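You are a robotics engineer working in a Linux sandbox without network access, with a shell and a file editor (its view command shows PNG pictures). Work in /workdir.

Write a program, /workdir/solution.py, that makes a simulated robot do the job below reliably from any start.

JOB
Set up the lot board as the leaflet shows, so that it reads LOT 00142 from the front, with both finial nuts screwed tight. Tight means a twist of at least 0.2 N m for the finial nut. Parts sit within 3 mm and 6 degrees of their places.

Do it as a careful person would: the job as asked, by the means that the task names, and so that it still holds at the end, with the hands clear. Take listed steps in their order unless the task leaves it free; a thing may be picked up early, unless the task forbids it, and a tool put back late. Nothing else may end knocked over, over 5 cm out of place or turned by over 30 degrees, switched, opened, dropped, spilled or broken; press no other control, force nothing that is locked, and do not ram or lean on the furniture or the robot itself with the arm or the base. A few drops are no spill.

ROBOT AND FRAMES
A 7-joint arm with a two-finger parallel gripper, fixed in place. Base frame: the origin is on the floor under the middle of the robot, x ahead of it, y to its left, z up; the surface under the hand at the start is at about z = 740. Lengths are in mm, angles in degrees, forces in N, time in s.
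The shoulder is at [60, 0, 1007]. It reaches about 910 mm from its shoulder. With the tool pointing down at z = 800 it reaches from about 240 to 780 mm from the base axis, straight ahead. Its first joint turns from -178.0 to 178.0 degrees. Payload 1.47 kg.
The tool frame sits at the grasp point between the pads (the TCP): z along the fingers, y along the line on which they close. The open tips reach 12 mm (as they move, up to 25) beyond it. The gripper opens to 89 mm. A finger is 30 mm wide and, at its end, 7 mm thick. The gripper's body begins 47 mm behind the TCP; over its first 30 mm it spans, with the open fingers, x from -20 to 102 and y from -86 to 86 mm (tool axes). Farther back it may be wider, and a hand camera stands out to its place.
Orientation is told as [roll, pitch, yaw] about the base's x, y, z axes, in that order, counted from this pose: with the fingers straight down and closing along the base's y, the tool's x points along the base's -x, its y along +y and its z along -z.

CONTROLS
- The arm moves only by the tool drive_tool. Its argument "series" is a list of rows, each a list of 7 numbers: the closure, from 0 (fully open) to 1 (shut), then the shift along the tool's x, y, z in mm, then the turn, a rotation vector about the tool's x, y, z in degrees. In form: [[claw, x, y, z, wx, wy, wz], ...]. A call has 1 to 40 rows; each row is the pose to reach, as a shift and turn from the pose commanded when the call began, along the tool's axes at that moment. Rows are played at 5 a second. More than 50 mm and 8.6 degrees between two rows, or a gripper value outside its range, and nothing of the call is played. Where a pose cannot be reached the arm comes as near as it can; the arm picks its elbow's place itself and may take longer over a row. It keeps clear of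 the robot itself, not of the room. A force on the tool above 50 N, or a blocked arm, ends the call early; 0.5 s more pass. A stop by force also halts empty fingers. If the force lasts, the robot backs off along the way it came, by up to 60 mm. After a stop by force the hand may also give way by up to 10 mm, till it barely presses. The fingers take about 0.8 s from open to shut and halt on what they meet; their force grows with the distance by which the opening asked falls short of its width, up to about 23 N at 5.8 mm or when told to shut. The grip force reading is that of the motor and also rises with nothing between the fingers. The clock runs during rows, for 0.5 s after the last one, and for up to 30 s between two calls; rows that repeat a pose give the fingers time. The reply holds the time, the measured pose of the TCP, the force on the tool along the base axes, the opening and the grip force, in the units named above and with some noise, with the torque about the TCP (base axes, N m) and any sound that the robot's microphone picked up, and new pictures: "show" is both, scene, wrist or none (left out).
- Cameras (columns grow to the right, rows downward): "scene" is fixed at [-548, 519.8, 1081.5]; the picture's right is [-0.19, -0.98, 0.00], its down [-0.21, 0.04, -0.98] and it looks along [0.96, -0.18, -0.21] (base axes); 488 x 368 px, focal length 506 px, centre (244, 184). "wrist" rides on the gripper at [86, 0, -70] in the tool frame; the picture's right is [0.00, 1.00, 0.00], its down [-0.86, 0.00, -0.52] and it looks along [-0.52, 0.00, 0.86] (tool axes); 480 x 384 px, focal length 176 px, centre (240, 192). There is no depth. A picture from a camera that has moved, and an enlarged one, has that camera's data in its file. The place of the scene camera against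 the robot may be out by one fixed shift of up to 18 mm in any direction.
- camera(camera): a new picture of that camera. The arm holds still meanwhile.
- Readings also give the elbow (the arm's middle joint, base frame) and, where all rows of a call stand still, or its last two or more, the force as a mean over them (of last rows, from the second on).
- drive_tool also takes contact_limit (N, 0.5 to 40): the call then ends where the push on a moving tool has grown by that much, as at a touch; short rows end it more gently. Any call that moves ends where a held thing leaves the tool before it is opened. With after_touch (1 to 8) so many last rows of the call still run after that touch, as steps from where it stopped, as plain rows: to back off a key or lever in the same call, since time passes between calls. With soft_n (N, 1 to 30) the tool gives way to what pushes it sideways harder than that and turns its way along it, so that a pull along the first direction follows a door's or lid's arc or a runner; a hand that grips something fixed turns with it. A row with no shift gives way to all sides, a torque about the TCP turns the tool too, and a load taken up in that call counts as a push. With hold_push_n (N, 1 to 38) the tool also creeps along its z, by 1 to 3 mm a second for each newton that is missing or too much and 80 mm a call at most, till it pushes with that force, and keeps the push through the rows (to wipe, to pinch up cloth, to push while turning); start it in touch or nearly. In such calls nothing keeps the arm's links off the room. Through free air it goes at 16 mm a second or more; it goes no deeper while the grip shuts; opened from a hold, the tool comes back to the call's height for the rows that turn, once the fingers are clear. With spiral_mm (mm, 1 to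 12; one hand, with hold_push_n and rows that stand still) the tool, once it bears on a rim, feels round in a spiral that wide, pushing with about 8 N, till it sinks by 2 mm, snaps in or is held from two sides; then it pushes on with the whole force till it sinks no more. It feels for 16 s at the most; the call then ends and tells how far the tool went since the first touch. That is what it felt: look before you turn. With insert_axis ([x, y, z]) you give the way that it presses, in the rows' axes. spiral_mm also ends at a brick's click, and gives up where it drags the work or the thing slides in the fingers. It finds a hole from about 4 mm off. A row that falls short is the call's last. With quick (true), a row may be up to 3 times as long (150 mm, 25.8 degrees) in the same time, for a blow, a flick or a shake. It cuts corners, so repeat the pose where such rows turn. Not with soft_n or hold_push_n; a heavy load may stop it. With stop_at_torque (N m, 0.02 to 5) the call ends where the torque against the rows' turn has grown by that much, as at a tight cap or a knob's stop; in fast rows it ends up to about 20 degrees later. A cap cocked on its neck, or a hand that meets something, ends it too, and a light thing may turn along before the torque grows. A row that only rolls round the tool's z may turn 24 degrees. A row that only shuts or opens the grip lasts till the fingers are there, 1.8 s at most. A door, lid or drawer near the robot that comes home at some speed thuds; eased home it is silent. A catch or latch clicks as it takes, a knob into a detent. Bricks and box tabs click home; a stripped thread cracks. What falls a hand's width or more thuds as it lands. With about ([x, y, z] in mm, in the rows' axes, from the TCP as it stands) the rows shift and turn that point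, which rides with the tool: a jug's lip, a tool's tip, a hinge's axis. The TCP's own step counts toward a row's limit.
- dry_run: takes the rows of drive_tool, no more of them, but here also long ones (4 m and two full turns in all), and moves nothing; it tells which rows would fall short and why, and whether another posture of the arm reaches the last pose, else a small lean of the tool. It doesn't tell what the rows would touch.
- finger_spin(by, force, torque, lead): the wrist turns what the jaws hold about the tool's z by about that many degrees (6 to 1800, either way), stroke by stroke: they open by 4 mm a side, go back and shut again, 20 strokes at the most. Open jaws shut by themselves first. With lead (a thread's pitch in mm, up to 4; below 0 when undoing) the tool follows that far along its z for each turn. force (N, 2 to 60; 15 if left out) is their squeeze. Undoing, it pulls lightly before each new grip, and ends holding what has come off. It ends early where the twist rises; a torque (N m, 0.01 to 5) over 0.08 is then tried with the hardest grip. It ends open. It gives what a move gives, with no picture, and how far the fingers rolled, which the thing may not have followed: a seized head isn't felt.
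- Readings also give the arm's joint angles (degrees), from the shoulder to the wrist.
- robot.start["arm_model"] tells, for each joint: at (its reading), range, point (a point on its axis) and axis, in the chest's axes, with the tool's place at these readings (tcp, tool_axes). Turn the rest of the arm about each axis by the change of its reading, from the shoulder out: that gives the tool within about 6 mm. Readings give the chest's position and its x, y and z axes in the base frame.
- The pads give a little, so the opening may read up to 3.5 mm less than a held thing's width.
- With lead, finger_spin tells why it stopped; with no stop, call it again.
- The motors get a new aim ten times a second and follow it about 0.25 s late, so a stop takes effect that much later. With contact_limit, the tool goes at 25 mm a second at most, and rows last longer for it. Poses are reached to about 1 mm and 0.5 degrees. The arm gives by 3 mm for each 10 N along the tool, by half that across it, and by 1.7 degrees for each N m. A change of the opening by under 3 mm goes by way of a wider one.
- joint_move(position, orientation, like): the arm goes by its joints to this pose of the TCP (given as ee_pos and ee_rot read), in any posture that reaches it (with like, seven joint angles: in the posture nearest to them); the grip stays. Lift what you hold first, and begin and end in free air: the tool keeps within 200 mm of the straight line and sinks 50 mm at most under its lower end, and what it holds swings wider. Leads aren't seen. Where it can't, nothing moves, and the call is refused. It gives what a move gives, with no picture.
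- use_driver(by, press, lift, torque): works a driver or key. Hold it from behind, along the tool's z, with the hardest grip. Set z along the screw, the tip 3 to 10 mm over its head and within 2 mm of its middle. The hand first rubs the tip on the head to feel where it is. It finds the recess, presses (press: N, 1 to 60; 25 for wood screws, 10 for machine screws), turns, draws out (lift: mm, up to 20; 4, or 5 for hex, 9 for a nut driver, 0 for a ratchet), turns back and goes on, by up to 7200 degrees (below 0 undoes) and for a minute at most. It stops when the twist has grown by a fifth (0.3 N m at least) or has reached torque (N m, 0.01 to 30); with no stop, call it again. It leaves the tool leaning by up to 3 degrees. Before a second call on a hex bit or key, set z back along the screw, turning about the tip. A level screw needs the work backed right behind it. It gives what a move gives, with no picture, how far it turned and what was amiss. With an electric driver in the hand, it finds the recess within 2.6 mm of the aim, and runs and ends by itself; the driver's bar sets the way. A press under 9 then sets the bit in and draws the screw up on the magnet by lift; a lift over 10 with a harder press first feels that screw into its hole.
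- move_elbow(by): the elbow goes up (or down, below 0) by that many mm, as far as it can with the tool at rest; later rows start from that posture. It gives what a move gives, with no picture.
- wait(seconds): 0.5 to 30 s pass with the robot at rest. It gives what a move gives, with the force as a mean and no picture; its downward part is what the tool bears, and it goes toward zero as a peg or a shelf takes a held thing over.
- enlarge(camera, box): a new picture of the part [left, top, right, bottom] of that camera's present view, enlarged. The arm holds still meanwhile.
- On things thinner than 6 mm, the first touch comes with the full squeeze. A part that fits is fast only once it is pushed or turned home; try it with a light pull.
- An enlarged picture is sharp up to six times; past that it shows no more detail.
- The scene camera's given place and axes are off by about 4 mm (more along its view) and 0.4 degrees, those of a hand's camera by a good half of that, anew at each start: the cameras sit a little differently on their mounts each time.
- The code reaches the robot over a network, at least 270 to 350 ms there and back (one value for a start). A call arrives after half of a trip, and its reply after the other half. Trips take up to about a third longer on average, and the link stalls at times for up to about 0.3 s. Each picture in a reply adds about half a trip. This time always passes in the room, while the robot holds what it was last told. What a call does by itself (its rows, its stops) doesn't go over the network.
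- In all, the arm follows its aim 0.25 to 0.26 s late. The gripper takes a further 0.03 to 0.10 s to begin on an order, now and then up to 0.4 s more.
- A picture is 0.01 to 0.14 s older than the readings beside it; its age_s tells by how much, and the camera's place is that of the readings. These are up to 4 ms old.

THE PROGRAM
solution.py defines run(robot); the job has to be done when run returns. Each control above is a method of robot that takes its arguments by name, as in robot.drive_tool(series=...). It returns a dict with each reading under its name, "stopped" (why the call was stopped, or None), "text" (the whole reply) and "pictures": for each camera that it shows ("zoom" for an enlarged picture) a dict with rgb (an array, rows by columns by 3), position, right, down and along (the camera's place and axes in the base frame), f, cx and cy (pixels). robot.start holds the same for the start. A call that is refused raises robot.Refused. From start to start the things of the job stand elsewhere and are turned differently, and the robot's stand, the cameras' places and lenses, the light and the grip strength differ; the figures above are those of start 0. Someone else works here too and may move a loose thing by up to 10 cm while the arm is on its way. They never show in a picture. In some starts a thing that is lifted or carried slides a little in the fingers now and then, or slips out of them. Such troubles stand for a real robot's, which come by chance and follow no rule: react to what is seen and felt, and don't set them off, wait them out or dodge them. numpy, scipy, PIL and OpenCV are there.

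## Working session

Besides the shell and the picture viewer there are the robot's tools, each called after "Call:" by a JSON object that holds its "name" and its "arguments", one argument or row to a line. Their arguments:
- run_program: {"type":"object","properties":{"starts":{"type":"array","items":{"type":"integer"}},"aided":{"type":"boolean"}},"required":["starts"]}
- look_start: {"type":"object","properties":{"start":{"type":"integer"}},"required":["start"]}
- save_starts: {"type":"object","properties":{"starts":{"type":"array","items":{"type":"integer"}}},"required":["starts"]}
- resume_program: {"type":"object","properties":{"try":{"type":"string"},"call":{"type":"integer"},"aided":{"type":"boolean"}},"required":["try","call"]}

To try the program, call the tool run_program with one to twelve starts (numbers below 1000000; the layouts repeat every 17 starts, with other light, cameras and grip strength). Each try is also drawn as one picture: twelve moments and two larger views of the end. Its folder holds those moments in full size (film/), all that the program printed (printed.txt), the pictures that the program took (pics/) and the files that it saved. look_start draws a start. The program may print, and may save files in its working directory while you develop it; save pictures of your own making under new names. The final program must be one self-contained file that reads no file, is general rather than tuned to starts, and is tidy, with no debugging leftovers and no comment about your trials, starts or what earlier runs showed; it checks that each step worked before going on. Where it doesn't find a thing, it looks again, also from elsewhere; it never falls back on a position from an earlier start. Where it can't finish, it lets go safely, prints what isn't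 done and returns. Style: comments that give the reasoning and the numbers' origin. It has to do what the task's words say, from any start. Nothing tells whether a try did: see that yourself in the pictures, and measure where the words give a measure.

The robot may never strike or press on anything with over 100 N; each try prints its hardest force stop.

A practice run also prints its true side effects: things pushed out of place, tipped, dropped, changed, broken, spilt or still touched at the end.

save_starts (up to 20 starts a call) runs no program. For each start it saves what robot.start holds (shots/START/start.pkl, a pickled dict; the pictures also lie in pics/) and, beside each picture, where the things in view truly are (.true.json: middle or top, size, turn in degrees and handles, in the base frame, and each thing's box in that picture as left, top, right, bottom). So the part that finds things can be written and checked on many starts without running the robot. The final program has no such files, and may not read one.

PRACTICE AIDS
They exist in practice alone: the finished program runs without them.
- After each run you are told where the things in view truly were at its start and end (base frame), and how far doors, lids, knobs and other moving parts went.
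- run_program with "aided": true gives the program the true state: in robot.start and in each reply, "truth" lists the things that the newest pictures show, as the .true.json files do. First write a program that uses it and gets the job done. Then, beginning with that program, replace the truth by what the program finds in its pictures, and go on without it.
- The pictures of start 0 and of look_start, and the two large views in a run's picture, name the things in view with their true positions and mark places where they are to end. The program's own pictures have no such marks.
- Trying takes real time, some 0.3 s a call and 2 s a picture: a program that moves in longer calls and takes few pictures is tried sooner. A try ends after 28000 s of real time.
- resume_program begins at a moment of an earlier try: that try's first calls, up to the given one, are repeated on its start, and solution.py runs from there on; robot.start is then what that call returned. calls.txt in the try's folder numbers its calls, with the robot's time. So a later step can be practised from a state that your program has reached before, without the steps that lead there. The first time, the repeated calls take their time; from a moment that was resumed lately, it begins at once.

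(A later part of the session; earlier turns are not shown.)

```bash
cd /workdir; sed -n 1,500p dev/p3_job.py
```

```text
# ---------------------------------------------------------------- the job
ABOVE = TABLE + 210       # TCP height at which the fingertips clear the finished board by 25 mm
PITCH, THREAD = 1.25, 7.3   # the M8 stud's pitch, and how far the nut screws down it
TWIST = 0.3               # N m; half as much again as the job asks
NUT_GRIP = 27.5           # TCP over the nut's underside
SIGHT_RANGE = 275.0       # camera over what it measures: 0.26 mm a pixel, with the hand clear of all
INKED = 0.35              # log brightness by which a digit's strokes are darker than its tile, at least
LOOK_LEAN = 18.0          # puts what is right under the camera well above the fingers in its picture


class Part:
    """A loose part: how it looks, how it is gripped, and where it is."""

    def __init__(self, name, material, shape, thickness, grips, T):
        self.name, self.material, self.shape = name, material, shape
        self.bounds = np.array([shape.hull.min(0) - 1, shape.hull.max(0) + 1])
        self.thickness = thickness
        self.grips = grips          # possible tool poses in the part's own frame, while it stands
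        self.T = T
        self.in_hand = None         # its pose in the tool frame, once it has been gripped
        self.lost = False           # it is no longer known to stand at T
        self.look_error = 0.0       # how much too high it shows in the present grip


def pinch(height, yaw, lean, thickness, x=0.0):
    """A grip whose fingertips, 30 mm wide, have their lowest corner at this height."""
    return (pose(yaw=yaw) @ hand((x, 0, height + 15 * abs(np.sin(np.radians(lean)))), 0, lean)
            @ shift(z=-tip_reach(thickness)))


def tile_part(digit, T):
    # The deepest grip ends 10 mm over the holder's rails and is the firmest; the others keep
    # the hand higher where it must. Leaning along the tile gains reach; leaning the other
    # way, 7 mm off the middle, gains 16 mm of room from a wall.
    grips = [pinch(TILE_H - depth, yaw, lean, TILE_T, off - depth / 2 * np.sin(np.radians(lean)))
             for depth in (44, 32, 20) for lean, off in ((0, 0), (12, 0), (20, 0), (-5, -7)) for yaw in (0, 180)]
    return Part(f"tile {digit}", digit, TILE, TILE_T, grips, T)


def bar_part(T):
    # Leaning 30 degrees and 20 mm off the middle, the camera keeps one hole in view
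    # while the bar is held. The pads' middle is 18 mm up, their lowest corner 2.
    grips = [pose(yaw=yaw) @ hand((-20, 0, 19), 0, 30) @ shift(z=-15) for yaw in (0, 180)]
    return Part("header bar", "dark wood", BAR, BAR_T, grips, T)


def nut_part(T):
    # The pads take the drum, with their lowest corner 3 mm over its underside. Leaning
    # keeps the hand off the frame where a nut stands close to it.
    grips = [pinch(3, yaw, lean, NUT_D) for lean in (0, -15) for yaw in range(0, 360, 15)]
    return Part("finial nut", "brass", NUT, NUT_D, grips, T)


def missing(part):
    part.lost = True
    return part


# For a part that has fallen over: the widths by which it can be held along its axes, and the
# ways to set it down with what each costs: standing, lying face up, lying face down. A nut
# rights itself from up to 40 degrees, so it may be let go on the rim of its drum.
WIDTHS = {TILE: {0: TILE_W, 1: TILE_T, 2: TILE_H}, NUT: {0: NUT_D}}
RESTS = {TILE: [(0, np.eye(4)), (100, pose((0, -36, 3), roll=-90)), (130, pose((0, 36, 3), roll=90))],
         NUT: [(0, np.eye(4)), (10, pose((0, 0, 4.5), roll=-20)), (100, pose((0, -17, 13), roll=-90))]}


def fingertips(T, opening):
    """The outer corners of the fingertips, allowing for 5 mm of travel."""
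    return apply(T, lattice([-15, 15], np.array([-1, 1]) * (opening / 2 + 12), [tip_reach(opening)]))


def over_table(T, opening):
    """Whether the hand leans no further than the arm can follow, and its body clears the table."""
    body = hand_hull(opening)
    return T[2, 2] < -0.47 and apply(T, body[body[:, 2] < 0])[:, 2].min() > TABLE + 6


def side_grips(shape, T):
    """Grips on a part that lies anyhow, as (tool pose, width, square mm under each pad)."""
    core = apply(T, CORES[shape])
    centre = core.mean(0)
    lows = np.unique(np.maximum(TABLE + 1.2, [centre[2] - 12, core[:, 2].max() - 16]))   # fingertip heights
    for axis, width in WIDTHS[shape].items():
        if abs(T[2, axis]) > 0.4:
            continue
        for y in (T[:3, axis], -T[:3, axis]):
            square = pose(centre, np.degrees(np.arctan2(-y[0], y[1])), roll=np.degrees(np.arcsin(y[2])))
            for along, lean, low in lattice(np.arange(-18, 19, 6), np.arange(-60, 61, 15), lows):
                grip = square @ hand((along, 0, 0), 0, lean) @ shift(z=-tip_reach(width))
                sink = fingertips(grip, width)[:, 2].min() - low
                grip = shift(*-sink * square[:3, 2] / square[2, 2]) @ grip
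                x, _, z = apply(inv(grip), core).T
                area = np.sum((abs(x) < 15) & (z < tip_reach(width))) / width
                if area > 15 and over_table(grip, width + 16):
                    yield grip, width, area


def same_place(A, B):
    """Within what the job allows: 3 mm and 6 degrees."""
    return gap(A, B) < 3 and np.linalg.norm(six_of(inv(A) @ B)[3:]) < 6


def between(left, right):
    """The pose on the table midway between two points, with x from the first to the second."""
    return pose((*(left + right)[:2] / 2, TABLE), np.degrees(np.arctan2(*(right - left)[1::-1])))


class Job:
    def __init__(self, robot):
        self.robot, self.arm = robot, Arm(robot)
        self.arm.learn_camera()
        self.frame = self.leaflet = self.bar = self.table_edge = None
        self.nuts, self.holders, self.walls = [], [], []
        self.tile = self.nut = None     # the ones being set
        self.filled, self.bar_on = set(), False
        self.holders_lost = False
        self.blocked = []               # hand poses at which something was in the way

    # ------------------------------------------------------------ keeping clear
    def obstacles(self, skip=()):
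        """Poses and boxes. skip holds parts, "frame" or "holders"."""
        things = [(shift(*SHOULDER, TABLE), box(70, 70, (0, 330)))]       # the robot's own column
        things += [(T, box(2000, (0, 500), 2000)) for T in self.walls]
        if self.frame is not None and "frame" not in skip:
            things += [(self.frame, part) for part in (
                box(165, 48, (0, 14)), box(156, 19, (0, 26)), box(156, 11, (0, POST_TOP + BAR_H * self.bar_on)))]
            things += [(self.frame, box((x - 13, x + 13), 13, (0, STUD_TOP + 21 * self.bar_on)))
                       for x in (-STUD_X, STUD_X)]
        for T, places, tiles in self.holders * ("holders" not in skip):
            things.append((T, box(holder_length(places) / 2, 25, (0, HOLDER_TOP))))
            things += [(T, tile_box(x, HOLDER_FLOOR)) for _, x in tiles]
        things += [(part.T, part.bounds) for part in [self.bar, *self.nuts]
                   if part and not part.lost and part not in skip and part is not self.arm.load]
        if self.leaflet is not None:
            things.append((self.leaflet @ pose(roll=-SHEET_LEAN), box(SHEET_W / 2, (0, 90), (0, SHEET_H))))
        return things

    def clearance(self, points, skip=()):
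        least = 100.0
        for T, (low, high) in self.obstacles(skip):
            local = apply(inv(T), points)
            least = min(least, np.linalg.norm(local - np.clip(local, low, high), axis=1).min())
        return least

    def strain(self, T, opening, skip=(), wanted=30):
        """How bad a hand pose is: near to other things, or near to an end of the arm's range."""
        room = self.clearance(apply(T, hand_hull(opening)), skip)
        roll, far = abs(wrist_roll(T)), stretch(at_height(T, max(T[2, 3], ABOVE - 40)))
        return (max(0, wanted - room) ** 2 / 3 + max(0, roll - 140) ** 2 / 6 + roll / 90
                + max(0, far - 612, 270 - stretch(T)) ** 2 / 10)

    def safe_height(self, T):
        """The TCP height at which hand and load, even if it slides, clear all on the table."""
        load = self.arm.load
        if not load:
            return ABOVE
        lowest = apply(T @ load.in_hand, corners(load.bounds))[:, 2].min()
        return max(ABOVE, T[2, 3] - lowest + TABLE + STUD_TOP + 21 * self.bar_on + 35)

    def travel(self, goal):
        """Up, round, and to the goal or the safe height over it, whichever is higher."""
        arm = self.arm
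        # Joints 1 and 3 creep against each other from move to move, till one is at its end.
        first, _, third = arm.reply["joint angles"][:3]
        if abs(first) > 170 or (not arm.load and max(abs(first - polar(arm.T)[1]), abs(third)) > 70):
            note('stand up', arm.reply["joint angles"], stretch(arm.T))
            self.stand_up(476, 1080)        # there they are in line, and turn back with the hand at rest
        if arm.T[2, 3] < self.safe_height(arm.T) - 5:
            arm.free_line(at_height(arm.T, self.safe_height(arm.T)))
        goal = at_height(goal, max(goal[2, 3], self.safe_height(goal)))
        hull = hand_hull(arm.opening)
        if arm.load:
            hull = np.vstack([hull, apply(arm.load.in_hand, np.linspace(*arm.load.bounds, 20)),
                              apply(arm.load.in_hand, corners(arm.load.bounds))])
        paths = [arm.swing_path(goal, inset) for inset in (0, 50, 100, 150)]
        rooms = [np.array([self.clearance(apply(T, hull), ["frame"]) for T in path]) for path in paths]
        best = np.argmin([np.mean(np.maximum(0, 40 - room) ** 2) + k for k, room in enumerate(rooms)])
        if rooms[best].min() <= 0:
            raise Trouble("there is no clear way for the hand")
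        if arm.follow(paths[best]):
            raise Trouble(f"a move was stopped: {arm.reply['stopped']}")

    def look_down(self, spots, points=None, yaw=None, height=303.0, lean=LOOK_LEAN):
        """Brings the camera over one of the spots, in the easiest pose that shows the points."""
        arm, points = self.arm, spots if points is None else points

        def cost(T):
            turn = wrist_roll(T) - wrist_roll(arm.T) if yaw is None else 6 * wrap(yaw_of(T) - yaw)
            return (self.strain(T, arm.opening, ["frame"], 55) + 40 * (1 - arm.would_show(T, points))
                    + abs(turn) / 30)

        self.travel(min((hand((*spot[:2], TABLE + height), (yaw or 0) + turn, lean) @ shift(*-CAMERA_ON_HAND)
                         for spot in spots for turn in range(0, 360, 15)), key=cost))

    # ------------------------------------------------------------ finding things
    def survey_view(self, bearing, radius=300.0, z=1170.0):
        """A picture outwards over the table. At this radius the hand stays near the robot."""
        options = [hand(from_polar(r, bearing, z), bearing + 180, 26) for r in radius - np.arange(0, 100, 20)]
        self.travel(min(options, key=lambda T: self.strain(T, FULL_OPENING, wanted=40) - polar(T)[0] / 20))
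        return self.arm.look()

    def stand_up(self, radius, z):
        """Goes up to this radius and height, and into the elbow-up posture that wrist_roll assumes."""
        arm = self.arm
        bearing = polar(arm.T)[1]
        if self.frame is not None:      # keep off the walls
            bearing = np.clip(bearing, *polar(self.frame)[1] + np.array([-15, 15]))
        place = from_polar(radius, bearing, z)
        try:
            arm.free_line(at_height(arm.T, z))
        except Trouble:         # with joint 1 at its end, the way across is the only one
            if arm.T[2, 3] < self.safe_height(arm.T) - 20:
                raise
        arm.free_line(shift(*(place - arm.T[:3, 3])) @ arm.T)
        posture = np.array([bearing, (radius - 476) / 6, 0, 105, 0, 90, 0])

        def take(like):
            return arm.ask(self.robot.joint_move, position=place.tolist(), like=like.tolist(),
                           orientation=[0, 0, wrap(bearing + 180)])
        try:
            take(posture)
        except Trouble:         # too far for one move
            take((posture + arm.reply["joint angles"]) / 2)
            take(posture)

    def sweep(self):
        """Looks round until the frame shows; returns the views by their bearing."""
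        optics, first = self.arm.optics, polar(self.arm.T)[1]
        views, bearing = {}, first
        for _ in range(8):
            view = views[bearing] = self.survey_view(bearing)
            optics.tint = table_tint(np.vstack([v.colour[::4, ::4].reshape(-1, 3) for v in views.values()]))
            self.frame = find_frame(Plan([view], from_polar(450, bearing, 0), 400), frame_shape())
            if self.frame is not None:
                return views
            # Go on at the side that shows more dark wood, but in the end try both.
            ends = min(views), max(views)
            wood = [share([views[end]], lattice([0], [0], [0]) + [
                from_polar(r, end + side * a, TABLE) for r in range(280, 700, 10) for a in range(0, 40)],
                "dark wood") for end, side in zip(ends, (-1, 1))]
            right = (wood[0] > wood[1] and ends[0] > first - 80) or ends[1] > first + 80
            bearing = ends[0] - 30 if right else ends[1] + 30
        raise GiveUp("the lot board frame isn't to be seen")

    def survey(self):
        """Finds all the things. Where one is missing, looks further round and from elsewhere."""
        self.stand_up(300, 1170)
        seen = self.sweep()
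        middle = polar(self.frame)[1]
        views = [view for bearing, view in seen.items() if abs(bearing - middle) < 65]
        ring = apply(self.frame, lattice(np.arange(-200, 201, 5), [-90, -70, 70, 90], [0]))
        colours = np.vstack([view.sample(view.project(ring[view.shows(ring)])[0][None])[0]
                             for view in views if view.shows(ring).any()])
        self.arm.optics.tint = table_tint(colours)
        for offsets, radius, z in (((-35, 0, 35), 300, 1170), ((-55, -18, 18, 55), 340, 1200)):
            wanted = [middle + d for d in offsets
                      if radius != 300 or min(abs(middle + d - b) for b in seen) > 10]
            views += [self.survey_view(b, radius, z)
                      for b in sorted(wanted, reverse=polar(self.arm.T)[1] > middle)]
            plan = Plan(views, from_polar(400, middle, 0), 560)
            frame = find_frame(Plan(views, self.frame[:2, 3], 280), frame_shape())   # one view may show only part
            self.frame = self.frame if frame is None else frame
            plan.take(self.frame, 165, 48)
            self.leaflet = find_leaflet(plan)
            if self.leaflet is not None:
                plan.take(self.leaflet, SHEET_W / 2 + 5, (5, 200))
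                for view in views:
                    view.screens.append((self.leaflet @ pose(roll=-SHEET_LEAN) @ shift(z=-5),
                                         [box(SHEET_W / 2 + 12, (0, 1), (0, SHEET_H + 20))]))
            bar, nuts, self.holders = find_bar(plan), find_nuts(plan), find_holders(plan)
            self.bar = missing(bar_part(self.frame)) if bar is None else bar_part(bar)
            self.nuts = [nut_part(T) for T in nuts] + [missing(nut_part(self.frame)) for _ in range(2 - len(nuts))]
            ends = [apply(T, lattice([-1, 1], [0], [0]) * holder_length(n) / 2) for T, n, _ in self.holders]
            self.table_edge = find_table_edge(plan)
            self.walls = find_walls(plan, self.table_edge,
                                    np.vstack([apply(self.frame, corners(box(165, 48, 0))), *ends]))
            if bar is not None and len(nuts) == len(self.holders) == 2 and self.leaflet is not None:
                break
        note('survey', len(views), 'frame', tell(self.frame), 'bar', tell(self.bar.T), 'nuts', *[tell(T) for T in nuts], 'leaflet', tell(self.leaflet))
        note('walls', *[(round(yaw_of(w), 1), round(-inv(w)[1, 3])) for w in self.walls])
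        note('holders', *[(tell(T).round().tolist(), p, [(d, int(x)) for d, x in tiles]) for T, p, tiles in self.holders])
        if len(self.holders) < 2:
            raise Trouble("a tile holder isn't to be seen")

    def plan_round(self, T, turn):
        """Fresh pictures of the place round a thing, from a side that changes with each turn."""
        bearing = polar(T)[1]
        offsets, radius, z = (((-12, 12), 320, 1170), ((-30, 0, 30), 340, 1200), ((-45, -15, 15, 45), 290, 1130))[turn]
        plan = Plan([self.survey_view(bearing + d, radius, z) for d in offsets], T[:2, 3], 330 + 100 * turn)
        if self.leaflet is not None:
            plan.take(self.leaflet, SHEET_W / 2 + 5, (5, 400))
        return plan

    def search(self, name, T, finder):
        """Looks for a thing that isn't where it was, up to three times."""
        for turn in range(3):
            found = finder(self.plan_round(T, turn))
            if found is not None:
                note('found again', name)
                return found
        raise GiveUp(f"the {name} isn't to be seen")

    def board(self):
        return frame_shape(self.filled, self.bar_on)

    def calibrate(self):
        """Sees the frame from both ends, two heights and two leans, which gives the camera's error too."""
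        optics, views = self.arm.optics, []
        for turn, x, height, lean in ((0, -70, 290, 0), (0, 70, 390, 32), (180, 70, 390, 0), (180, -70, 310, 32)):
            self.look_down(apply(self.frame, [(x, 0, 0)]), None, yaw_of(self.frame) + turn, height, lean)
            views.append(self.arm.look(apply(self.frame, corners(box(165, 48, (0, 70)))), 15))
            views.append(self.arm.look(apply(self.frame, corners(box((x - 35, x + 35), 45, (20, 72)))), 10))
        fits = []
        for start in lattice([-3, 3], np.arange(-10.5, 11, 3), [0]):     # its long edges lie 3 mm apart
            optics.mount = np.zeros(6)
            fits.append((*fit(views, self.board(), self.frame @ shift(*start), reaches=(8, 5, 4, 3, 2, 1.5, 1),
                              calibrate=True), optics.mount))
        T, support, optics.mount = max(fits, key=lambda result: result[1])
        note('calibrate', 0, tell(T), support, optics.mount, front_brass(views, T), sum(f[1] > support - 0.03 for f in fits))
        # The right fit has a support of 0.7 or more, and brass where the strips are. The task
        # puts the camera's error at a few mm and tenths of a degree.
        if support < 0.6 or front_brass(views, T) < 0.25 or np.abs(optics.mount[3:]).max() > 0.9:
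            optics.mount = np.zeros(6)
            self.find_frame_again()
            raise Trouble("the frame wasn't where it had been seen")
        self.frame = T

    def find_frame_again(self):
        T = self.search("frame", self.frame, lambda plan: find_frame(plan, self.board()))
        # Tiles and bar hide the brass that tells its front, which then is the side that it was.
        turned = self.filled and abs(wrap(yaw_of(T) - yaw_of(self.frame))) > 90
        self.frame = T @ ABOUT_TURN if turned else T

    def check_frame(self, area, slack=0.0):
        """Measures the frame from where the hand is; tells whether it is still about there.

        A pose that is known better than this look can tell is kept, up to a slack in mm.
        """
        views = [self.arm.look(apply(self.frame, corners(part)), 8) for part in (box(165, 48, (0, 90)), area)]
        T, support = fit(views, self.board(), self.frame, reaches=(3, 2, 1.5, 1))
        if support < 0.65:
            T, support = fit_near(views, self.board(), self.frame, ON_TABLE, (6, 4, 2, 1.5, 1), (-6, 0, 6), (-6, 0, 6))
        note('  frame', tell(T), support, six_of(inv(self.frame) @ T)[[0, 1, 5]])
        if support > 0.5 and gap(T, self.frame) + 2.5 * abs(wrap(yaw_of(T) - yaw_of(self.frame))) > slack:
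            self.frame = T
        return support > 0.5

    def sight(self, centre_of, T, yaw):
        """A stud's or a hole's place, seen from straight above, where its height does no harm.

        Things that must meet are seen from the same distance and with the hand turned as it will be
        for gripping or placing, so the camera's errors cancel. None if the thing doesn't show.
        """
        self.look_down([T[:3, 3]], None, yaw, T[2, 3] - TABLE + SIGHT_RANGE)
        found = centre_of(self.arm.look([T[:3, 3]], 15), T)
        note('  sight', centre_of.__name__, None if found is None else apply(inv(T), found)[:2])
        return found

    def sight_stud(self, x, yaw):
        for _ in range(2):
            stud = self.sight(stud_centre, self.frame @ shift(x, 0, STUD_TOP), yaw)
            if stud is not None:
                return stud
            if not self.check_frame(box((x - 50, x + 50), 50, (0, POST_TOP))):
                self.find_frame_again()
        raise Trouble("a stud can't be made out")

    # ------------------------------------------------------------ picking and placing
    def was_blocked(self, goal):
        misses = [six_of(inv(T) @ goal) for T in self.blocked]
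        return any(np.linalg.norm(miss[:3]) < 15 and np.linalg.norm(miss[3:]) < 35 for miss in misses)

    def choose_grip(self, part, place=None):
        opening, height = part.thickness + 16, part.T[2, 3] - TABLE
        grips, skip = part.grips, [part]
        if part.shape is TILE and height > SLOT_FLOOR - 3:
            skip.append("frame")
            grips = [grip for grip in grips if fingertips(grip, TILE_T)[:, 2].min() + height > SLOT_MOUTH]
        elif part.shape is TILE and height > 3:
            skip.append("holders")

        def cost(grip):
            total = self.strain(part.T @ grip, opening, skip) + 100 * self.was_blocked(part.T @ grip)
            if place is not None:
                total += self.strain(place @ grip, opening, [part, "frame"])
            # Upright, deep and in the middle, if it can be.
            return total + 60 * (1 + grip[2, 2]) + 2 * grip[2, 3] + 3 * np.hypot(*grip[:2, 3])
        grip = min(grips, key=cost)
        note('  grip', part.name, grip[2, 3], grip[2, 2], cost(grip) - 2 * grip[2, 3], self.clearance(apply(part.T @ grip, hand_hull(opening)), skip), 'roll', wrist_roll(part.T @ grip), None if place is None else wrist_roll(place @ grip))
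        return grip

    def views_of(self, part):
        views = [self.arm.look(apply(part.T, corners(part.bounds)), 15)]
        if part.shape is BAR:
            holes = apply(part.T, lattice([-STUD_X, STUD_X], [0], [BAR_H]))
            views += [self.arm.look([hole], 26) for hole in holes[views[0].shows(holes)]]
        if part.shape is TILE:
            views[0].screens += [(T, holder_shape(places, [x for _, x in tiles]).boxes)
                                 for T, places, tiles in self.holders] + [(self.frame, self.board().boxes)]
        return views

    def lose(self, part, why):
        part.lost = True
        raise Trouble(f"the {part.name} {why}")

    def stands_near(self, part):
        """Fits the part, from a place that is good to some 10 mm, in pictures from above."""
        views = self.views_of(part)
        T, support = fit_near(views, part.shape, part.T, ON_TABLE if part.shape is BAR else UPRIGHT,
                              (5, 3, 2, 1), (0, -7, 7), (0, -5, 5))
        top = {TILE: lattice(np.arange(-17, 18, 2), [-1, 1], [TILE_H]),
               BAR: lattice(np.arange(-130, 131, 4), [-8, 8], [BAR_H]),
               NUT: lattice([-6, 0, 6], [-6, 0, 6], [25])}[part.shape]
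        colour = share(views, apply(T, top), part.material)
        note('  measure', part.name, tell(T), support, colour, six_of(inv(part.T) @ T)[[0, 1, 5]], 'true', true_off(self.arm, T, part))
        if support < (0.48 if part.shape is BAR else 0.55) or colour < 0.3:      # wood shows its edges less
            return False
        part.T = T
        return True

    def pick(self, part, grip):
        """Measures a standing part and takes it."""
        arm, yaw = self.arm, yaw_of(part.T @ grip)
        if part.shape is BAR:
            holes = [self.sight(hole_centre, part.T @ shift(x, 0, BAR_H), yaw) for x in (-STUD_X, STUD_X)]
            if any(hole is None for hole in holes) or abs(np.linalg.norm(holes[0] - holes[1]) - 2 * STUD_X) > 3:
                self.lose(part, "isn't where it was")
            note('  holes', np.linalg.norm(holes[0] - holes[1]), six_of(inv(part.T) @ between(*holes))[[0, 1, 5]], 'true', true_off(arm, between(*holes), part))
            part.T = between(*holes)
        else:
            self.look_down([part.T[:3, 3]], apply(part.T, corners(part.bounds)), yaw)
            if not self.stands_near(part):
                self.lose(part, "isn't where it was")
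        self.approach(part, part.T @ grip, part.thickness)
        # A last look with the fingertips just over the part, in case it has been moved.
        T, support = fit(self.views_of(part), part.shape, part.T, UPRIGHT, (3, 2, 1))
        note('  last look', support, six_of(inv(part.T) @ T)[:2])
        if support < 0.45 or gap(T, part.T) > 2.5:
            self.lose(part, "has moved")
        self.grasp(part, part.T @ grip, part.thickness)

    def approach(self, part, goal, width):
        """Brings the fingers, open by 8 mm on each side, to 40 mm over a grip."""
        self.arm.open_to(width + 16)
        self.travel(goal)
        if self.arm.line(raised(goal, 40), 10, contact_limit=5):
            self.blocked.append(goal)
            self.lose(part, "has something in the way over it")

    def grasp(self, part, goal, width):
        arm = self.arm
        arm.settle(raised(goal, 38), within=1.0)
        if arm.line(goal, 5, contact_limit=4) and arm.T[2, 3] > goal[2, 3] + 2:
            self.blocked.append(goal)
            self.lose(part, "was in the fingers' way")
        arm.settle(goal)
        arm.open_to(0)
        note('  gripped', arm.opening, six_of(inv(goal) @ arm.T), arm.reply['wrist_force'])
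        if abs(arm.opening - width + 1) > 3:
            arm.open_to(width + 16)
            self.lose(part, "wasn't between the fingers")
        # The pads centre and square the part across themselves; the rest stays as it stood.
        off = six_of(inv(arm.T) @ goal) * [1, 0, 1, 0, 1, 0]
        part.in_hand, arm.load, arm.held_at = nudge(off) @ inv(goal) @ part.T, part, arm.opening
        if part.shape is NUT:       # it can't have slid yet, so what shows is the look's error
            part.look_error = self.seen_height() or 0.0
        arm.free_line(raised(arm.T, 30), 6)

    def seen_height(self):
        """How far over its known place in the fingers the load shows; None if it doesn't show."""
        arm, part = self.arm, self.arm.load
        T = arm.T @ part.in_hand
        if part.shape is BAR:
            views = [arm.picture((120, 0, 360, 192)), arm.picture((200, 0, 280, 64))]
        else:
            views = [arm.look(apply(T, corners(part.bounds) - [0, 0, 6]), 12)]
        for view in views:
            view.screens.pop()
        slid, support = fit(views, part.shape, T, SLIDING, (3, 2, 1))
        far, far_support = fit_near(views, part.shape, T, SLIDING, (3, 2, 1), zs=(-4, -8, -12, -16))
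        note('  held', part.name, six_of(inv(T) @ slid)[2], support, 'far', six_of(inv(T) @ far)[2], far_support, arm.opening, 'true', true_off(arm, T, part))
        if far_support > support + 0.15:        # print and shadows have edges too
            slid, support = far, far_support
        return (inv(T) @ slid)[2, 3] if support > 0.5 else None

    def measure_held(self):
        """Allows for the load's sliding down in the fingers."""
        part, seen = self.arm.load, self.seen_height()
        # A look is off by up to 2.5 mm, but repeats to 1 mm within one grip.
        if seen is not None and seen - part.look_error < (-1.5 if part.shape is NUT else -3):
            part.in_hand = part.in_hand @ shift(z=seen - part.look_error)

    def carry(self, spot, area, slack=0.0):
        """Carries the load over its spot on the frame, measuring frame and load on the way."""
        arm = self.arm
        # The bar would hide the frame, so it first stops a little short of it.
        near = np.sign(apply(inv(self.frame), (*SHOULDER, 0))[1])
        aside = shift(y=45 * near if arm.load.shape is BAR else 0)
        self.travel(self.frame @ aside @ spot @ inv(arm.load.in_hand))
```

```bash
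cd /workdir; sed -n 500,1030p dev/p3_job.py
```

```text
        self.travel(self.frame @ aside @ spot @ inv(arm.load.in_hand))
        if not self.check_frame(area, slack):
            self.find_frame_again()
            raise Trouble("the frame wasn't where it had been seen")
        if arm.load.shape is not TILE:
            self.measure_held()
        note('  true', true_off(arm, arm.T @ arm.load.in_hand, arm.load))
        self.travel(self.frame @ spot @ inv(arm.load.in_hand))

    def height_over(self, place):
        return (self.arm.T @ self.arm.load.in_hand)[2, 3] - place[2, 3]

    def lower(self, place, top, keys, to=-6.0):
        """Lowers the load onto its place, which it first meets at the height top.

        keys are the points of the load that must be in line. Returns the height left.
        """
        arm = self.arm
        goal = place @ inv(arm.load.in_hand)
        touched = arm.line(raised(goal, top + 14), 10, contact_limit=5)     # if so, it hangs lower
        above = at_height(goal, arm.T[2, 3] + 6) if touched else raised(goal, top + 12)
        arm.settle(above, apply(arm.load.in_hand, keys), 0.4)
        note('  aim', touched, (apply(arm.T @ arm.load.in_hand, keys) - apply(place, keys))[:, :2])
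        arm.ease(raised(goal, to))
        note('  lowered', self.height_over(place), (apply(arm.T @ arm.load.in_hand, keys) - apply(place, keys))[:, :2], arm.reply['wrist_force'], arm.reply['ft_torque'])
        return self.height_over(place)

    def release(self, opening):
        self.arm.load = None
        self.arm.open_to(opening)
        self.arm.free_line(raised(self.arm.T, 40), 10)

    def put_back(self):
        """Sets the load down where it was picked up."""
        part = self.arm.load
        self.travel(part.T @ inv(part.in_hand))
        self.lower(part.T, HOLDER_TOP, [(0, 0, 0)])
        self.release(self.arm.held_at + 16)

    def press_home(self, top):
        """Presses lightly on a part's top with the shut fingers; returns how far it stands too high."""
        arm = self.arm
        touch = hand(top[:3, 3] + [0, 0, tip_reach(0)], yaw_of(arm.T))
        if np.linalg.norm((touch - arm.T)[:2, 3]) > 40:
            touch = min((touch @ pose(yaw=turn) for turn in range(0, 360, 30)),
                        key=lambda T: self.strain(T, 0, ["frame"]))
            self.travel(touch)
        arm.open_to(0)
        if not arm.line(raised(touch, 12), 10, contact_limit=5):
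            arm.line(raised(touch, -6), 2, contact_limit=5)
        height = apply(arm.T, (0, 0, tip_reach(0)))[2] - top[2, 3]
        note('  pressed', height, arm.reply['wrist_force'])
        arm.free_line(raised(arm.T, 20))
        return height

    # ------------------------------------------------------------ fallen and moved parts
    def screened(self, view, part):
        """The view without the things that hide the part or could be taken for it."""
        view.screens += [(T, [low_high]) for T, low_high in self.obstacles([part]) if low_high[1, 2] > 27]
        return view

    def hunt(self, part):
        """Looks for a tile or a nut from above: where it was last, then all over the table."""
        middle, tried = polar(self.frame)[1], []
        grid = [from_polar(r, middle + turn, TABLE) for r in (380, 600) for turn in (-45, -15, 15, 45)]
        area = TILE_W * TILE_H if part.shape is TILE else NUT_D * NUT_H
        for spot in [part.T[:3, 3], *sorted(grid, key=lambda spot: np.linalg.norm(spot - part.T[:3, 3]))]:
            with suppress(Trouble):
                self.look_down(np.linspace(spot, from_polar(420, middle, TABLE), 8)[:4], [spot], height=400)
                view = self.screened(self.arm.look(), part)
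                patches = [patch for patch in find_patches(view, part.material, view.eye(), 300, 2)
                           if 0.1 < 4 * len(patch) / area < 2 and self.on_table(patch.mean(0))]
                note('  patches', *[np.r_[patch.mean(0)[:2], 4 * len(patch)].round() for patch in patches])
                for near in [patch.mean(0) for patch in patches[:3]]:
                    if sum(np.linalg.norm(near - other) < 30 for other in tried) < 2:
                        tried.append(near)
                        if self.examine(part, near):
                            return
        raise Trouble(f"the {part.name} isn't to be seen")

    def on_table(self, point):
        return apply(inv(self.table_edge), point)[1] > 0 and all(apply(inv(T), point)[1] < 40 for T in self.walls)

    def examine(self, part, near):
        """Sees a point from three sides; tells whether the part lies there, and finds how."""
        radius, bearing = polar(shift(*near))
        views, easiest = [], bearing + 180 * (radius > 480)
        for side in (-100, 0, 100):
            self.look_down([near + pose(yaw=easiest + side + turn)[:3, 0] * 110 for turn in (0, -25, 25)], [near])
            views.append(self.screened(self.arm.look([near], 85), part))
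        T = fit_loose(views, part.shape, part.material, near)
        if T is None:
            return False
        note('  examine', part.name, apply(T, part.bounds.mean(0)), T[2, :3], 'true', true_off(self.arm, T, part))
        if part.shape is NUT:       # it is round, so its x may as well be level
            T = T @ pose(yaw=np.degrees(np.arctan2(T[2, 0], -T[2, 1])))
        part.T = rested(T, part.shape)
        return True

    def read_face(self, tile):
        """Turns the tile's pose to match its digit. Face down, which end is its top stays a guess."""
        readings = []
        for T in sorted((tile.T, tile.T @ ABOUT_TURN), key=lambda T: polar(T @ shift(y=-100))[0]):
            if T[2, 1] > 0.4:       # this face is underneath, so it has the digit unless the other has
                readings.append((INKED, T))
            elif all(ink <= INKED for ink, _ in readings):
                points = apply(T, corners(tile.bounds))
                self.look_down(apply(T, lattice([0, -40, 40], [-140, -100], [TILE_H / 2])), points)
                view = self.arm.look(points, 8)
                seen = inv(T) @ fit([view], TILE, T, (0, 2), (2, 1))[0]
                readings += [(stroke_ink(view, T @ seen @ turn, tile.material), T @ turn)
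                             for turn in (np.eye(4), END_OVER_END)]
        note('  face', np.array([ink for ink, _ in readings]))
        tile.T = max(readings, key=lambda reading: reading[0])[1]

    def free_spots(self):
        """A few places on the table that have bare table round them."""
        self.look_down([from_polar(400, polar(self.frame)[1], TABLE)], height=420)
        view = self.arm.look()
        plan = Plan([view], view.eye(), 330)
        bare = np.pad(cv2.medianBlur(np.uint8(plan.maps(0, "table")[0] > 0.3), 3), 1)
        room = CELL * cv2.distanceTransform(bare, cv2.DIST_L2, 5)[1:-1, 1:-1].ravel()
        # A tile that topples reaches 72 mm; the arm is most at ease some 480 mm out.
        score = np.minimum(room, 75) - abs(np.linalg.norm(plan.cells[:, :2] - SHOULDER, axis=1) - 480) / 8
        spots = []
        for _ in range(8):
            spots.append(plan.cells[score.argmax()])
            note('  spot', spots[-1], room[score.argmax()])
            score[np.linalg.norm(plan.cells - spots[-1], axis=1) < 40] = -np.inf
        return spots

    def leaning_strain(self, T, width, part, wanted):
        """A leaning wrist also twists the arm if it comes near the shoulder or far round."""
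        return (self.strain(T, width + 16, [part], wanted) + 100 * self.was_blocked(T)
                + (max(0, 380 - stretch(T)) ** 2 / 60 + (wrist_roll(T) / 40) ** 2) * np.hypot(*T[:2, 2]))

    def plan_tip(self, part):
        """The grip, its width, and the pose at which to let go."""
        plans = []
        for T in [part.T @ pose(yaw=turn) for turn in range(0, 360, 15 if part.shape is NUT else 360)]:
            for goal, width, area in side_grips(part.shape, T):
                if self.clearance(apply(goal, hand_hull(width + 16)), [part]) < 1:
                    continue
                strain = self.leaning_strain(goal, width, part, 15) + 300 / area + 100 * abs(goal[2, 1])
                for cost, rest in RESTS[part.shape]:
                    end = shift(z=TABLE) @ rest @ inv(T) @ goal
                    drop = max(0, TABLE + 1 - fingertips(end, width)[:, 2].min())
                    if drop < 1 and over_table(raised(end, drop), width + 16):
                        plans.append((strain + cost + 10 * (goal[2, 2] + end[2, 2]),
                                      goal, width, rest[1, 2], raised(end, drop)))
        if not plans:
            raise GiveUp(f"the {part.name} has fallen where it can't be gripped")
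        cost, goal, width, lying, end = min(plans, key=lambda plan: plan[0])
        # A part that is laid down needs room for the grip that will stand it up.
        poses = [end] + [hand((0, 0, TABLE + 35), -90 * lying, -30)] * round(abs(lying))
        place = min((pose((*spot[:2], 0), yaw) for spot in self.free_spots() for yaw in range(0, 360, 15)),
                    key=lambda place: sum(self.leaning_strain(place @ T, width, part, 30) for T in poses))
        note('  tip', cost, width, 'leans', np.degrees(np.arccos(-0.9999 * np.array([goal[2, 2], end[2, 2]]))), 'lying', lying, 'roll', wrist_roll(goal), wrist_roll(place @ end), 'end', tell(place @ end), stretch(place @ end), np.array([self.leaning_strain(place @ T, width, part, 30) for T in poses]))
        return goal, width, place @ end

    def tip(self, part):
        """Takes a fallen part by its sides and sets it down on a free spot.

        Where the hand has room to lean, it leans over by a right angle, which stands the part
        up. Otherwise it lays the part flat, for a better grip next time.
        """
        arm = self.arm
        goal, width, end = self.plan_tip(part)
        try:
            self.approach(part, goal, width)
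        except Trouble:
            self.blocked.append(goal)
            raise
        self.grasp(part, goal, width)
        note('  joints', arm.reply['joint angles'], 'true', true_off(arm, arm.T @ part.in_hand, part))
        self.travel(end)
        if not arm.line(raised(end, 8), 10, contact_limit=4):
            arm.settle(raised(end, 6))
            arm.line(raised(end, -3), 1, contact_limit=2.5)
        note('  joints', arm.reply['joint angles'], six_of(inv(end) @ arm.T), arm.opening)
        part.T = arm.T @ part.in_hand
        self.release(width + 16)

    def stands_at(self, part, T):
        self.look_down([T[:3, 3]])
        was, part.T = part.T, T
        if not self.stands_near(part):
            part.T = was
        return part.T is not was

    def recover(self, part, seats):
        """Finds a tile or a nut that has fallen or been moved, and leaves it standing.

        seats are poses into which it may have fallen.
        """
        for _ in range(6):
            self.arm.open_to(FULL_OPENING)
            seated = any(self.stands_at(part, T) for T in seats if np.linalg.norm((T - part.T)[:2, 3]) < 40)
            if not seated:
                self.hunt(part)
            if part.shape is TILE:
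                self.read_face(part)
            hull = hand_hull(part.thickness + 16)
            room = max(self.clearance(apply(part.T @ grip, hull), [part]) for grip in part.grips)
            if part.T[2, 2] > 0.999 and (seated or room > 2):
                part.lost = False
                return
            self.tip(part)
        raise Trouble(f"the {part.name} won't stand")

    # ------------------------------------------------------------ tiles
    def find_tile(self, digit):
        """Looks at the holders from the side until one shows the digit's tile and its face."""
        if self.holders_lost:
            self.find_holders_again()
        order = sorted(range(len(self.holders)), key=lambda k: digit not in dict(self.holders[k][2]))
        for k in order:
            T, places, tiles = self.holders[k]
            near = np.sign(apply(inv(T), (*SHOULDER, 0))[1])
            for side in (130 * near, 90 * near, -90 * near):
                self.look_down(apply(T, lattice([-40, 0, 40], [side], [0])),
                               apply(T, lattice(np.linspace(-0.5, 0.5, 9) * holder_length(places), [0], [0, 78])))
                view = self.arm.look(apply(T, corners(box(holder_length(places) / 2, 25, (0, 78)))), 12)
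                T, support, tiles = fit_holder([view], T, places, [x for _, x in tiles])
                note(' holder', tell(T), support, [(d, int(x)) for d, x in tiles])
                if support < 0.3:
                    self.holders_lost = True
                    raise Trouble("a tile holder isn't where it was")
                self.holders[k] = T, places, tiles
                if digit not in dict(tiles):
                    break
                x = dict(tiles)[digit]
                facing = tile_facing(view, T @ shift(x, 0, HOLDER_FLOOR))
                if facing is not None:
                    tiles.remove((digit, x))
                    return tile_part(digit, facing)
        return None

    def find_holders_again(self):
        for k, (T, places, _) in enumerate(self.holders):
            def finder(plan):
                plan.take(self.frame, 165, 48)
                return next((h for h in find_holders(plan) if h[1] == places), None)
            self.holders[k] = self.search("tile holder", T, finder)
        self.holders_lost = False

    def seat(self, slot):
        return self.frame @ shift(slot_x(slot), 0, SLOT_FLOOR)

    def fetch_tile(self, slot):
        """Takes the slot's tile from its holder or from where it has got to, unless it is in the slot."""
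        digit = NUMBER[slot]
        self.arm.open_to(FULL_OPENING)
        if self.tile and self.tile.lost and self.tile.in_hand is None:      # gone before it was gripped
            self.tile, self.holders_lost = None, True
        if self.tile is None:
            self.tile = self.find_tile(digit)
        if self.tile is None:
            self.holders_lost = True
            self.tile = self.find_tile(digit) or missing(tile_part(digit, self.frame))
        tile = self.tile
        if tile.lost:
            grooves = [T @ shift(x, 0, HOLDER_FLOOR) for T, places, _ in self.holders
                       for x in apply(inv(T), tile.T[:3, 3])[:1] if abs(x) < holder_length(places) / 2]
            self.recover(tile, [self.seat(k) for k in range(5) if k not in self.filled] + grooves)
        if not same_place(tile.T, self.seat(slot)):
            self.pick(tile, self.choose_grip(tile, self.seat(slot)))

    def insert_tile(self, slot):
        arm, x, depth = self.arm, slot_x(slot), SLOT_MOUTH - SLOT_FLOOR
        self.carry(shift(x, 0, SLOT_FLOOR), box((x - 60, x + 60), 48, (15, 72)))
        # The fingertips stop 4 mm over the mouth, and the slot guides the tile the rest of the way.
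        tips = fingertips(inv(arm.load.in_hand), TILE_T)[:, 2].min()
        # The mouth leaves 2.5 mm each way; along the slot the tile's place in the pads is least sure.
        for along in (0, 2, -2, 4, -4):
            place = self.seat(slot) @ shift(along)
            if self.lower(place, depth, [(-20, 0, 0), (20, 0, 0)], depth + 4 - tips) < depth - 10:
                self.tile.T = self.seat(slot)
                return self.release(TILE_T + 12)
            arm.free_line(raised(arm.T, 15), 10)
        self.put_back()         # it may have turned in the pads
        self.lose(self.tile, "doesn't go into its slot")

    def set_tile(self, slot):
        if not self.arm.load:
            self.fetch_tile(slot)
        if self.arm.load:
            self.insert_tile(slot)
        height = self.press_home(self.seat(slot) @ shift(z=TILE_H))
        if height < -2:
            self.lose(self.tile, "isn't in its slot")
        if height > 2:
            self.tile.T = raised(self.seat(slot), max(height, 4))
            raise Trouble(f"the {self.tile.name} sticks in its slot")
        self.filled.add(slot)
        self.tile = None

    def read_board(self):
        """Reads the number from the front, and sets a tile again if it doesn't show its digit."""
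        points = apply(self.frame, corners(box(125, 3, (SLOT_FLOOR, POST_TOP))))
        self.look_down(apply(self.frame, lattice([0, -40, 40], [-130, -100], [0])), points)
        view = self.arm.look(points, 8)
        for slot, digit in enumerate(NUMBER):
            ink = max(stroke_ink(view, self.seat(slot) @ shift(*play), digit)
                      for play in lattice([-3, -1.5, 0, 1.5, 3], [0], [-6, -3, 0, 3]))      # seen steeply
            note('  reads', digit, ink)
            if ink < INKED:
                self.filled.discard(slot)
                self.tile = missing(tile_part(digit, self.seat(slot)))
                self.tile.in_hand = np.eye(4)
                self.persist(self.set_tile, slot)

    # ------------------------------------------------------------ header bar
    def plan_without_board(self, plan):
        plan.take(self.frame, 165, 48)
        for T, places, _ in self.holders:
            plan.take(T, holder_length(places) / 2, 25)
        return plan

    def fetch_bar(self, spot):
        self.arm.open_to(FULL_OPENING)
        if self.bar.lost:
            self.bar = bar_part(self.search("header bar", self.bar.T, lambda plan: find_bar(self.plan_without_board(plan))))
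        bar = self.bar
        for side in sorted((-120, 120), key=lambda y: abs(polar(bar.T @ shift(y=y))[0] - 400)):
            self.look_down(apply(bar.T, [(0, side, 0)]), apply(bar.T, lattice(np.arange(-160, 161, 40), [0], [14])))
            if not self.stands_near(bar):
                self.lose(bar, "isn't where it was")
            facing = bar_facing(self.arm.look(apply(bar.T, corners(box(78, 11, (0, 28)))), 5), bar.T)
            if facing is not None:
                break
        else:
            raise Trouble("the header bar's LOT plate doesn't show")
        bar.T = facing
        grip = self.choose_grip(bar, self.frame @ spot)
        studs = [self.sight_stud(x, yaw_of(self.frame @ grip)) for x in (-STUD_X, STUD_X)]
        note('  studs', np.linalg.norm(studs[0] - studs[1]), six_of(inv(self.frame) @ between(*studs))[[0, 1, 5]])
        self.frame = between(*studs)
        self.pick(bar, grip)

    def start_bar(self, spot):
        """Brings both holes 6 mm over the studs; tells whether that worked.

        An end that rests on its stud gives a torque of 0.3 N m at that depth. Any deeper, it
        would tilt the bar in the pads till the other end jams.
        """
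        arm, top = self.arm, STUD_TOP - POST_TOP
        studs = lattice([-STUD_X, STUD_X], [0], [0])
        held_up = np.ones(2)
        for along, across in ((0, 0), (0, 2), (0, -2), (2, 0), (-2, 0)):    # the chamfers catch 1.5 mm
            aim = between(*apply(self.frame, studs + lattice([along], across * held_up, [0])))
            height = self.lower(aim @ spot, top, studs, top - 6)
            tilting = arm.reply["ft_torque"] @ self.frame[:3, 1]
            note('  borne', tilting)
            if height < top - 4 and abs(tilting) < 0.15:
                return True
            if abs(tilting) > 0.15 and (along, across) == (0, 0):
                held_up = np.array([tilting > 0, tilting < 0])
            arm.free_line(raised(arm.T, 14), 10)
        return False

    def mount_bar(self, spot):
        arm = self.arm
        self.carry(spot, box(70, 48, (15, 72)), 8.0)
        if not self.start_bar(spot):
            self.put_back()         # it may have tilted in the pads, which the table puts right
            raise Trouble("the header bar doesn't go over the studs")
        arm.ease(raised(arm.T, -6 - self.height_over(self.frame @ spot)))
        note('  lowered', self.height_over(self.frame @ spot))
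        self.release(BAR_T + 16)
        self.bar.T = self.frame @ spot

    def set_bar(self):
        spot = shift(z=POST_TOP)
        if self.bar.lost and gap(at_height(self.bar.T, TABLE), self.frame) < 15:    # it may be on the studs
            self.bar.lost = not self.stands_at(self.bar, self.frame @ spot)
        if not self.arm.load and (self.bar.lost or not same_place(self.bar.T, self.frame @ spot)):
            self.fetch_bar(spot)
        if self.arm.load:
            self.mount_bar(spot)
        top = self.frame @ spot @ shift(z=BAR_H)
        height = self.press_home(top)
        if height > 2:          # pressing on each end frees a bar that sticks askew
            height = [self.press_home(top @ shift(x)) for x in (-115, 115, 0)][-1]
        if height < -2:
            self.lose(self.bar, "isn't on the studs")
        if height > 2:
            raise Trouble("the header bar sticks on the studs")
        self.bar, self.bar_on = None, True

    # ------------------------------------------------------------ nuts
    def fetch_nut(self, x, spot):
        """Takes a nut, unless it has fallen onto its stud."""
        nut, seat = self.nut, self.frame @ spot @ shift(z=THREAD)
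        self.arm.open_to(FULL_OPENING)
        if nut.lost:
            self.recover(nut, [seat])
        if gap(nut.T, seat) < 3:
            return
        stud = self.sight_stud(x, yaw_of(self.frame @ spot))
        self.frame = shift(*stud - apply(self.frame, (x, 0, STUD_TOP))) @ self.frame
        grip = self.choose_grip(nut)
        turn = pose(yaw=yaw_of(grip))
        nut.T = nut.T @ turn
        self.pick(nut, inv(turn) @ grip)

    def on_thread(self, place):
        """On the thread the nut stands 5.7 mm under the stud's top, on the chamfer 2.7 at most."""
        limit = STUD_TOP - POST_TOP - BAR_H - 4
        if self.height_over(place) > limit:
            self.measure_held()     # it may only have slid again
        return self.height_over(place) <= limit

    def lift_off(self):
        """Lifts the nut off its stud, unless it has caught the thread; tells whether it came."""
        arm, was = self.arm, self.arm.T
        for _ in range(12):
            arm.drive([raised(arm.T, 2)] * 2)
            note('  caught', arm.T[2, 3] - was[2, 3], arm.reply['wrist_force'])
            if arm.reply["wrist_force"][2] < -3.3:      # the nut weighs 1 N, the frame's end 4 N more
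                arm.free_line(was, 1)
                return False
        return True

    def start_nut(self, x, spot):
        """Sets the nut over the stud's tip, where its thread begins."""
        arm, nut, top = self.arm, self.nut, STUD_TOP - POST_TOP - BAR_H
        self.carry(spot, box((x - 50, x + 50), 50, (0, POST_TOP)), 6.0)
        if arm.opening < arm.held_at - 2:
            self.put_back()
            self.lose(nut, "has slid till it hangs by its ball")
        place = self.frame @ spot
        self.lower(place, top, [(0, 0, 0)])
        if not self.on_thread(place):
            arm.drive([arm.T] * 3, hold_push_n=8, spiral_mm=3, insert_axis=(-arm.T[2, :3]).tolist())
            note('  spiral', self.height_over(place), arm.reply['wrist_force'], arm.reply['stopped'])
        if not self.on_thread(place) and self.lift_off():
            self.put_back()
            self.lose(nut, "doesn't go over its stud")
        # Where the nut now is, the stud is.
        self.frame = shift(*(arm.T @ nut.in_hand - place)[:2, 3]) @ self.frame
        nut.T, arm.load = self.frame @ spot @ shift(z=THREAD), None
        arm.open_to(NUT_D + 8)

    def spin_nut(self, seat, height, by):
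        """Turns the nut that stands so high over its seat; tells whether the twist rose to TWIST."""
        arm, turns = self.arm, by / 360
        # The hand follows the thread down, but must never get so low that the
        # fingertips rub on the bar, since that would feel like a tight nut.
        arm.free_line(hand(seat[:3, 3] + [0, 0, NUT_GRIP + max(height, turns * PITCH)], yaw_of(arm.T)), 5)
        reply = arm.ask(self.robot.finger_spin, by=by, force=15, torque=TWIST, lead=PITCH if by > 0 else -PITCH)
        arm.claw = 1 - arm.opening / FULL_OPENING
        note('  spin', [l for l in reply['text'].split('\n') if not re.match('time_s|ee_|wrist_f|grip|finger_f|elbow|chest|joint', l)], tell(arm.T), arm.opening, reply['time_s'])
        return "torque asked for" in reply["text"]

    def tighten_nut(self, seat):
        arm, height = self.arm, THREAD
        if gap(arm.T, seat) > 50:
            arm.open_to(NUT_D + 8)
            self.travel(min((hand(seat[:3, 3], yaw_of(seat) + turn) for turn in range(0, 360, 30)),
                            key=lambda T: self.strain(raised(T, NUT_GRIP), NUT_D, ["frame", self.nut])))
        for _ in range(3):
            # Three times two turns take up the thread; the rest is for finding its start.
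            tight = any(self.spin_nut(seat, height - 2 * k * PITCH, 720) for k in range(6))
            self.release(NUT_D + 16)
            height = self.press_home(seat @ shift(z=NUT_H))
            if tight and abs(height) < 2:
                return
            if height < -2:
                self.lose(self.nut, "has come off its stud")
            arm.open_to(NUT_D + 8)
            if tight:       # stiff while still high: it has started askew, so back it off
                self.spin_nut(seat, height, -360)
        raise GiveUp("a finial nut doesn't screw down")

    def set_nut(self, x):
        # The nut is round, so the hand may arrive at any yaw: along the bar, camera inwards.
        spot = pose((x, 0, POST_TOP + BAR_H), 180 * (x < 0))
        self.nut = self.nut or min(self.nuts, key=lambda nut: gap(nut.T, self.frame @ spot) + 1000 * nut.lost)
        if not self.arm.load:
            self.fetch_nut(x, spot)
        if self.arm.load:
            self.start_nut(x, spot)
        self.tighten_nut(self.frame @ spot)
        self.nuts.remove(self.nut)
        self.nut = None

    # ------------------------------------------------------------ the whole
    def persist(self, step, *args):
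        """Does a step, with more tries after a trouble."""
        for _ in range(8):
            try:
                if self.arm.load and self.arm.load.lost:        # still held by its sides
                    self.put_back()
                return step(*args)
            except Trouble as why:
                print(f"Trying again: {why}.")
                note('TROUBLE', why, tell(self.arm.T), self.arm.reply['time_s'])
        raise GiveUp("the step has failed eight times")

    def stand_clear(self):
        """Sets down what the hand holds, and takes it away from the things."""
        arm = self.arm
        if arm.load:
            with suppress(Trouble):
                self.put_back()
        with suppress(Trouble):
            if arm.load:        # no way back, so onto whatever is below
                arm.line(at_height(arm.T, TABLE), 10, contact_limit=4)
                self.release(arm.held_at + 16)
            self.survey_view(polar(arm.T if self.frame is None else self.frame)[1])


def run(robot):
    job = Job(robot)
    steps = [("finding the things", job.survey), ("measuring the frame", job.calibrate),
             *[(f"tile {digit} in slot {slot + 1}", job.set_tile, slot) for slot, digit in enumerate(NUMBER)],
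             ("reading the number", job.read_board), ("the header bar", job.set_bar),
             ("the left finial nut", job.set_nut, -STUD_X), ("the right finial nut", job.set_nut, STUD_X)]
    try:
        while steps:
            job.persist(*steps[0][1:])
            steps.pop(0)
        print(f"Done: the board reads LOT {NUMBER}, and both finial nuts are tight.")
    except GiveUp as why:
        print(f"Stopped: {why}. Not done: {', '.join(step[0] for step in steps)}.")
    job.stand_clear()
```

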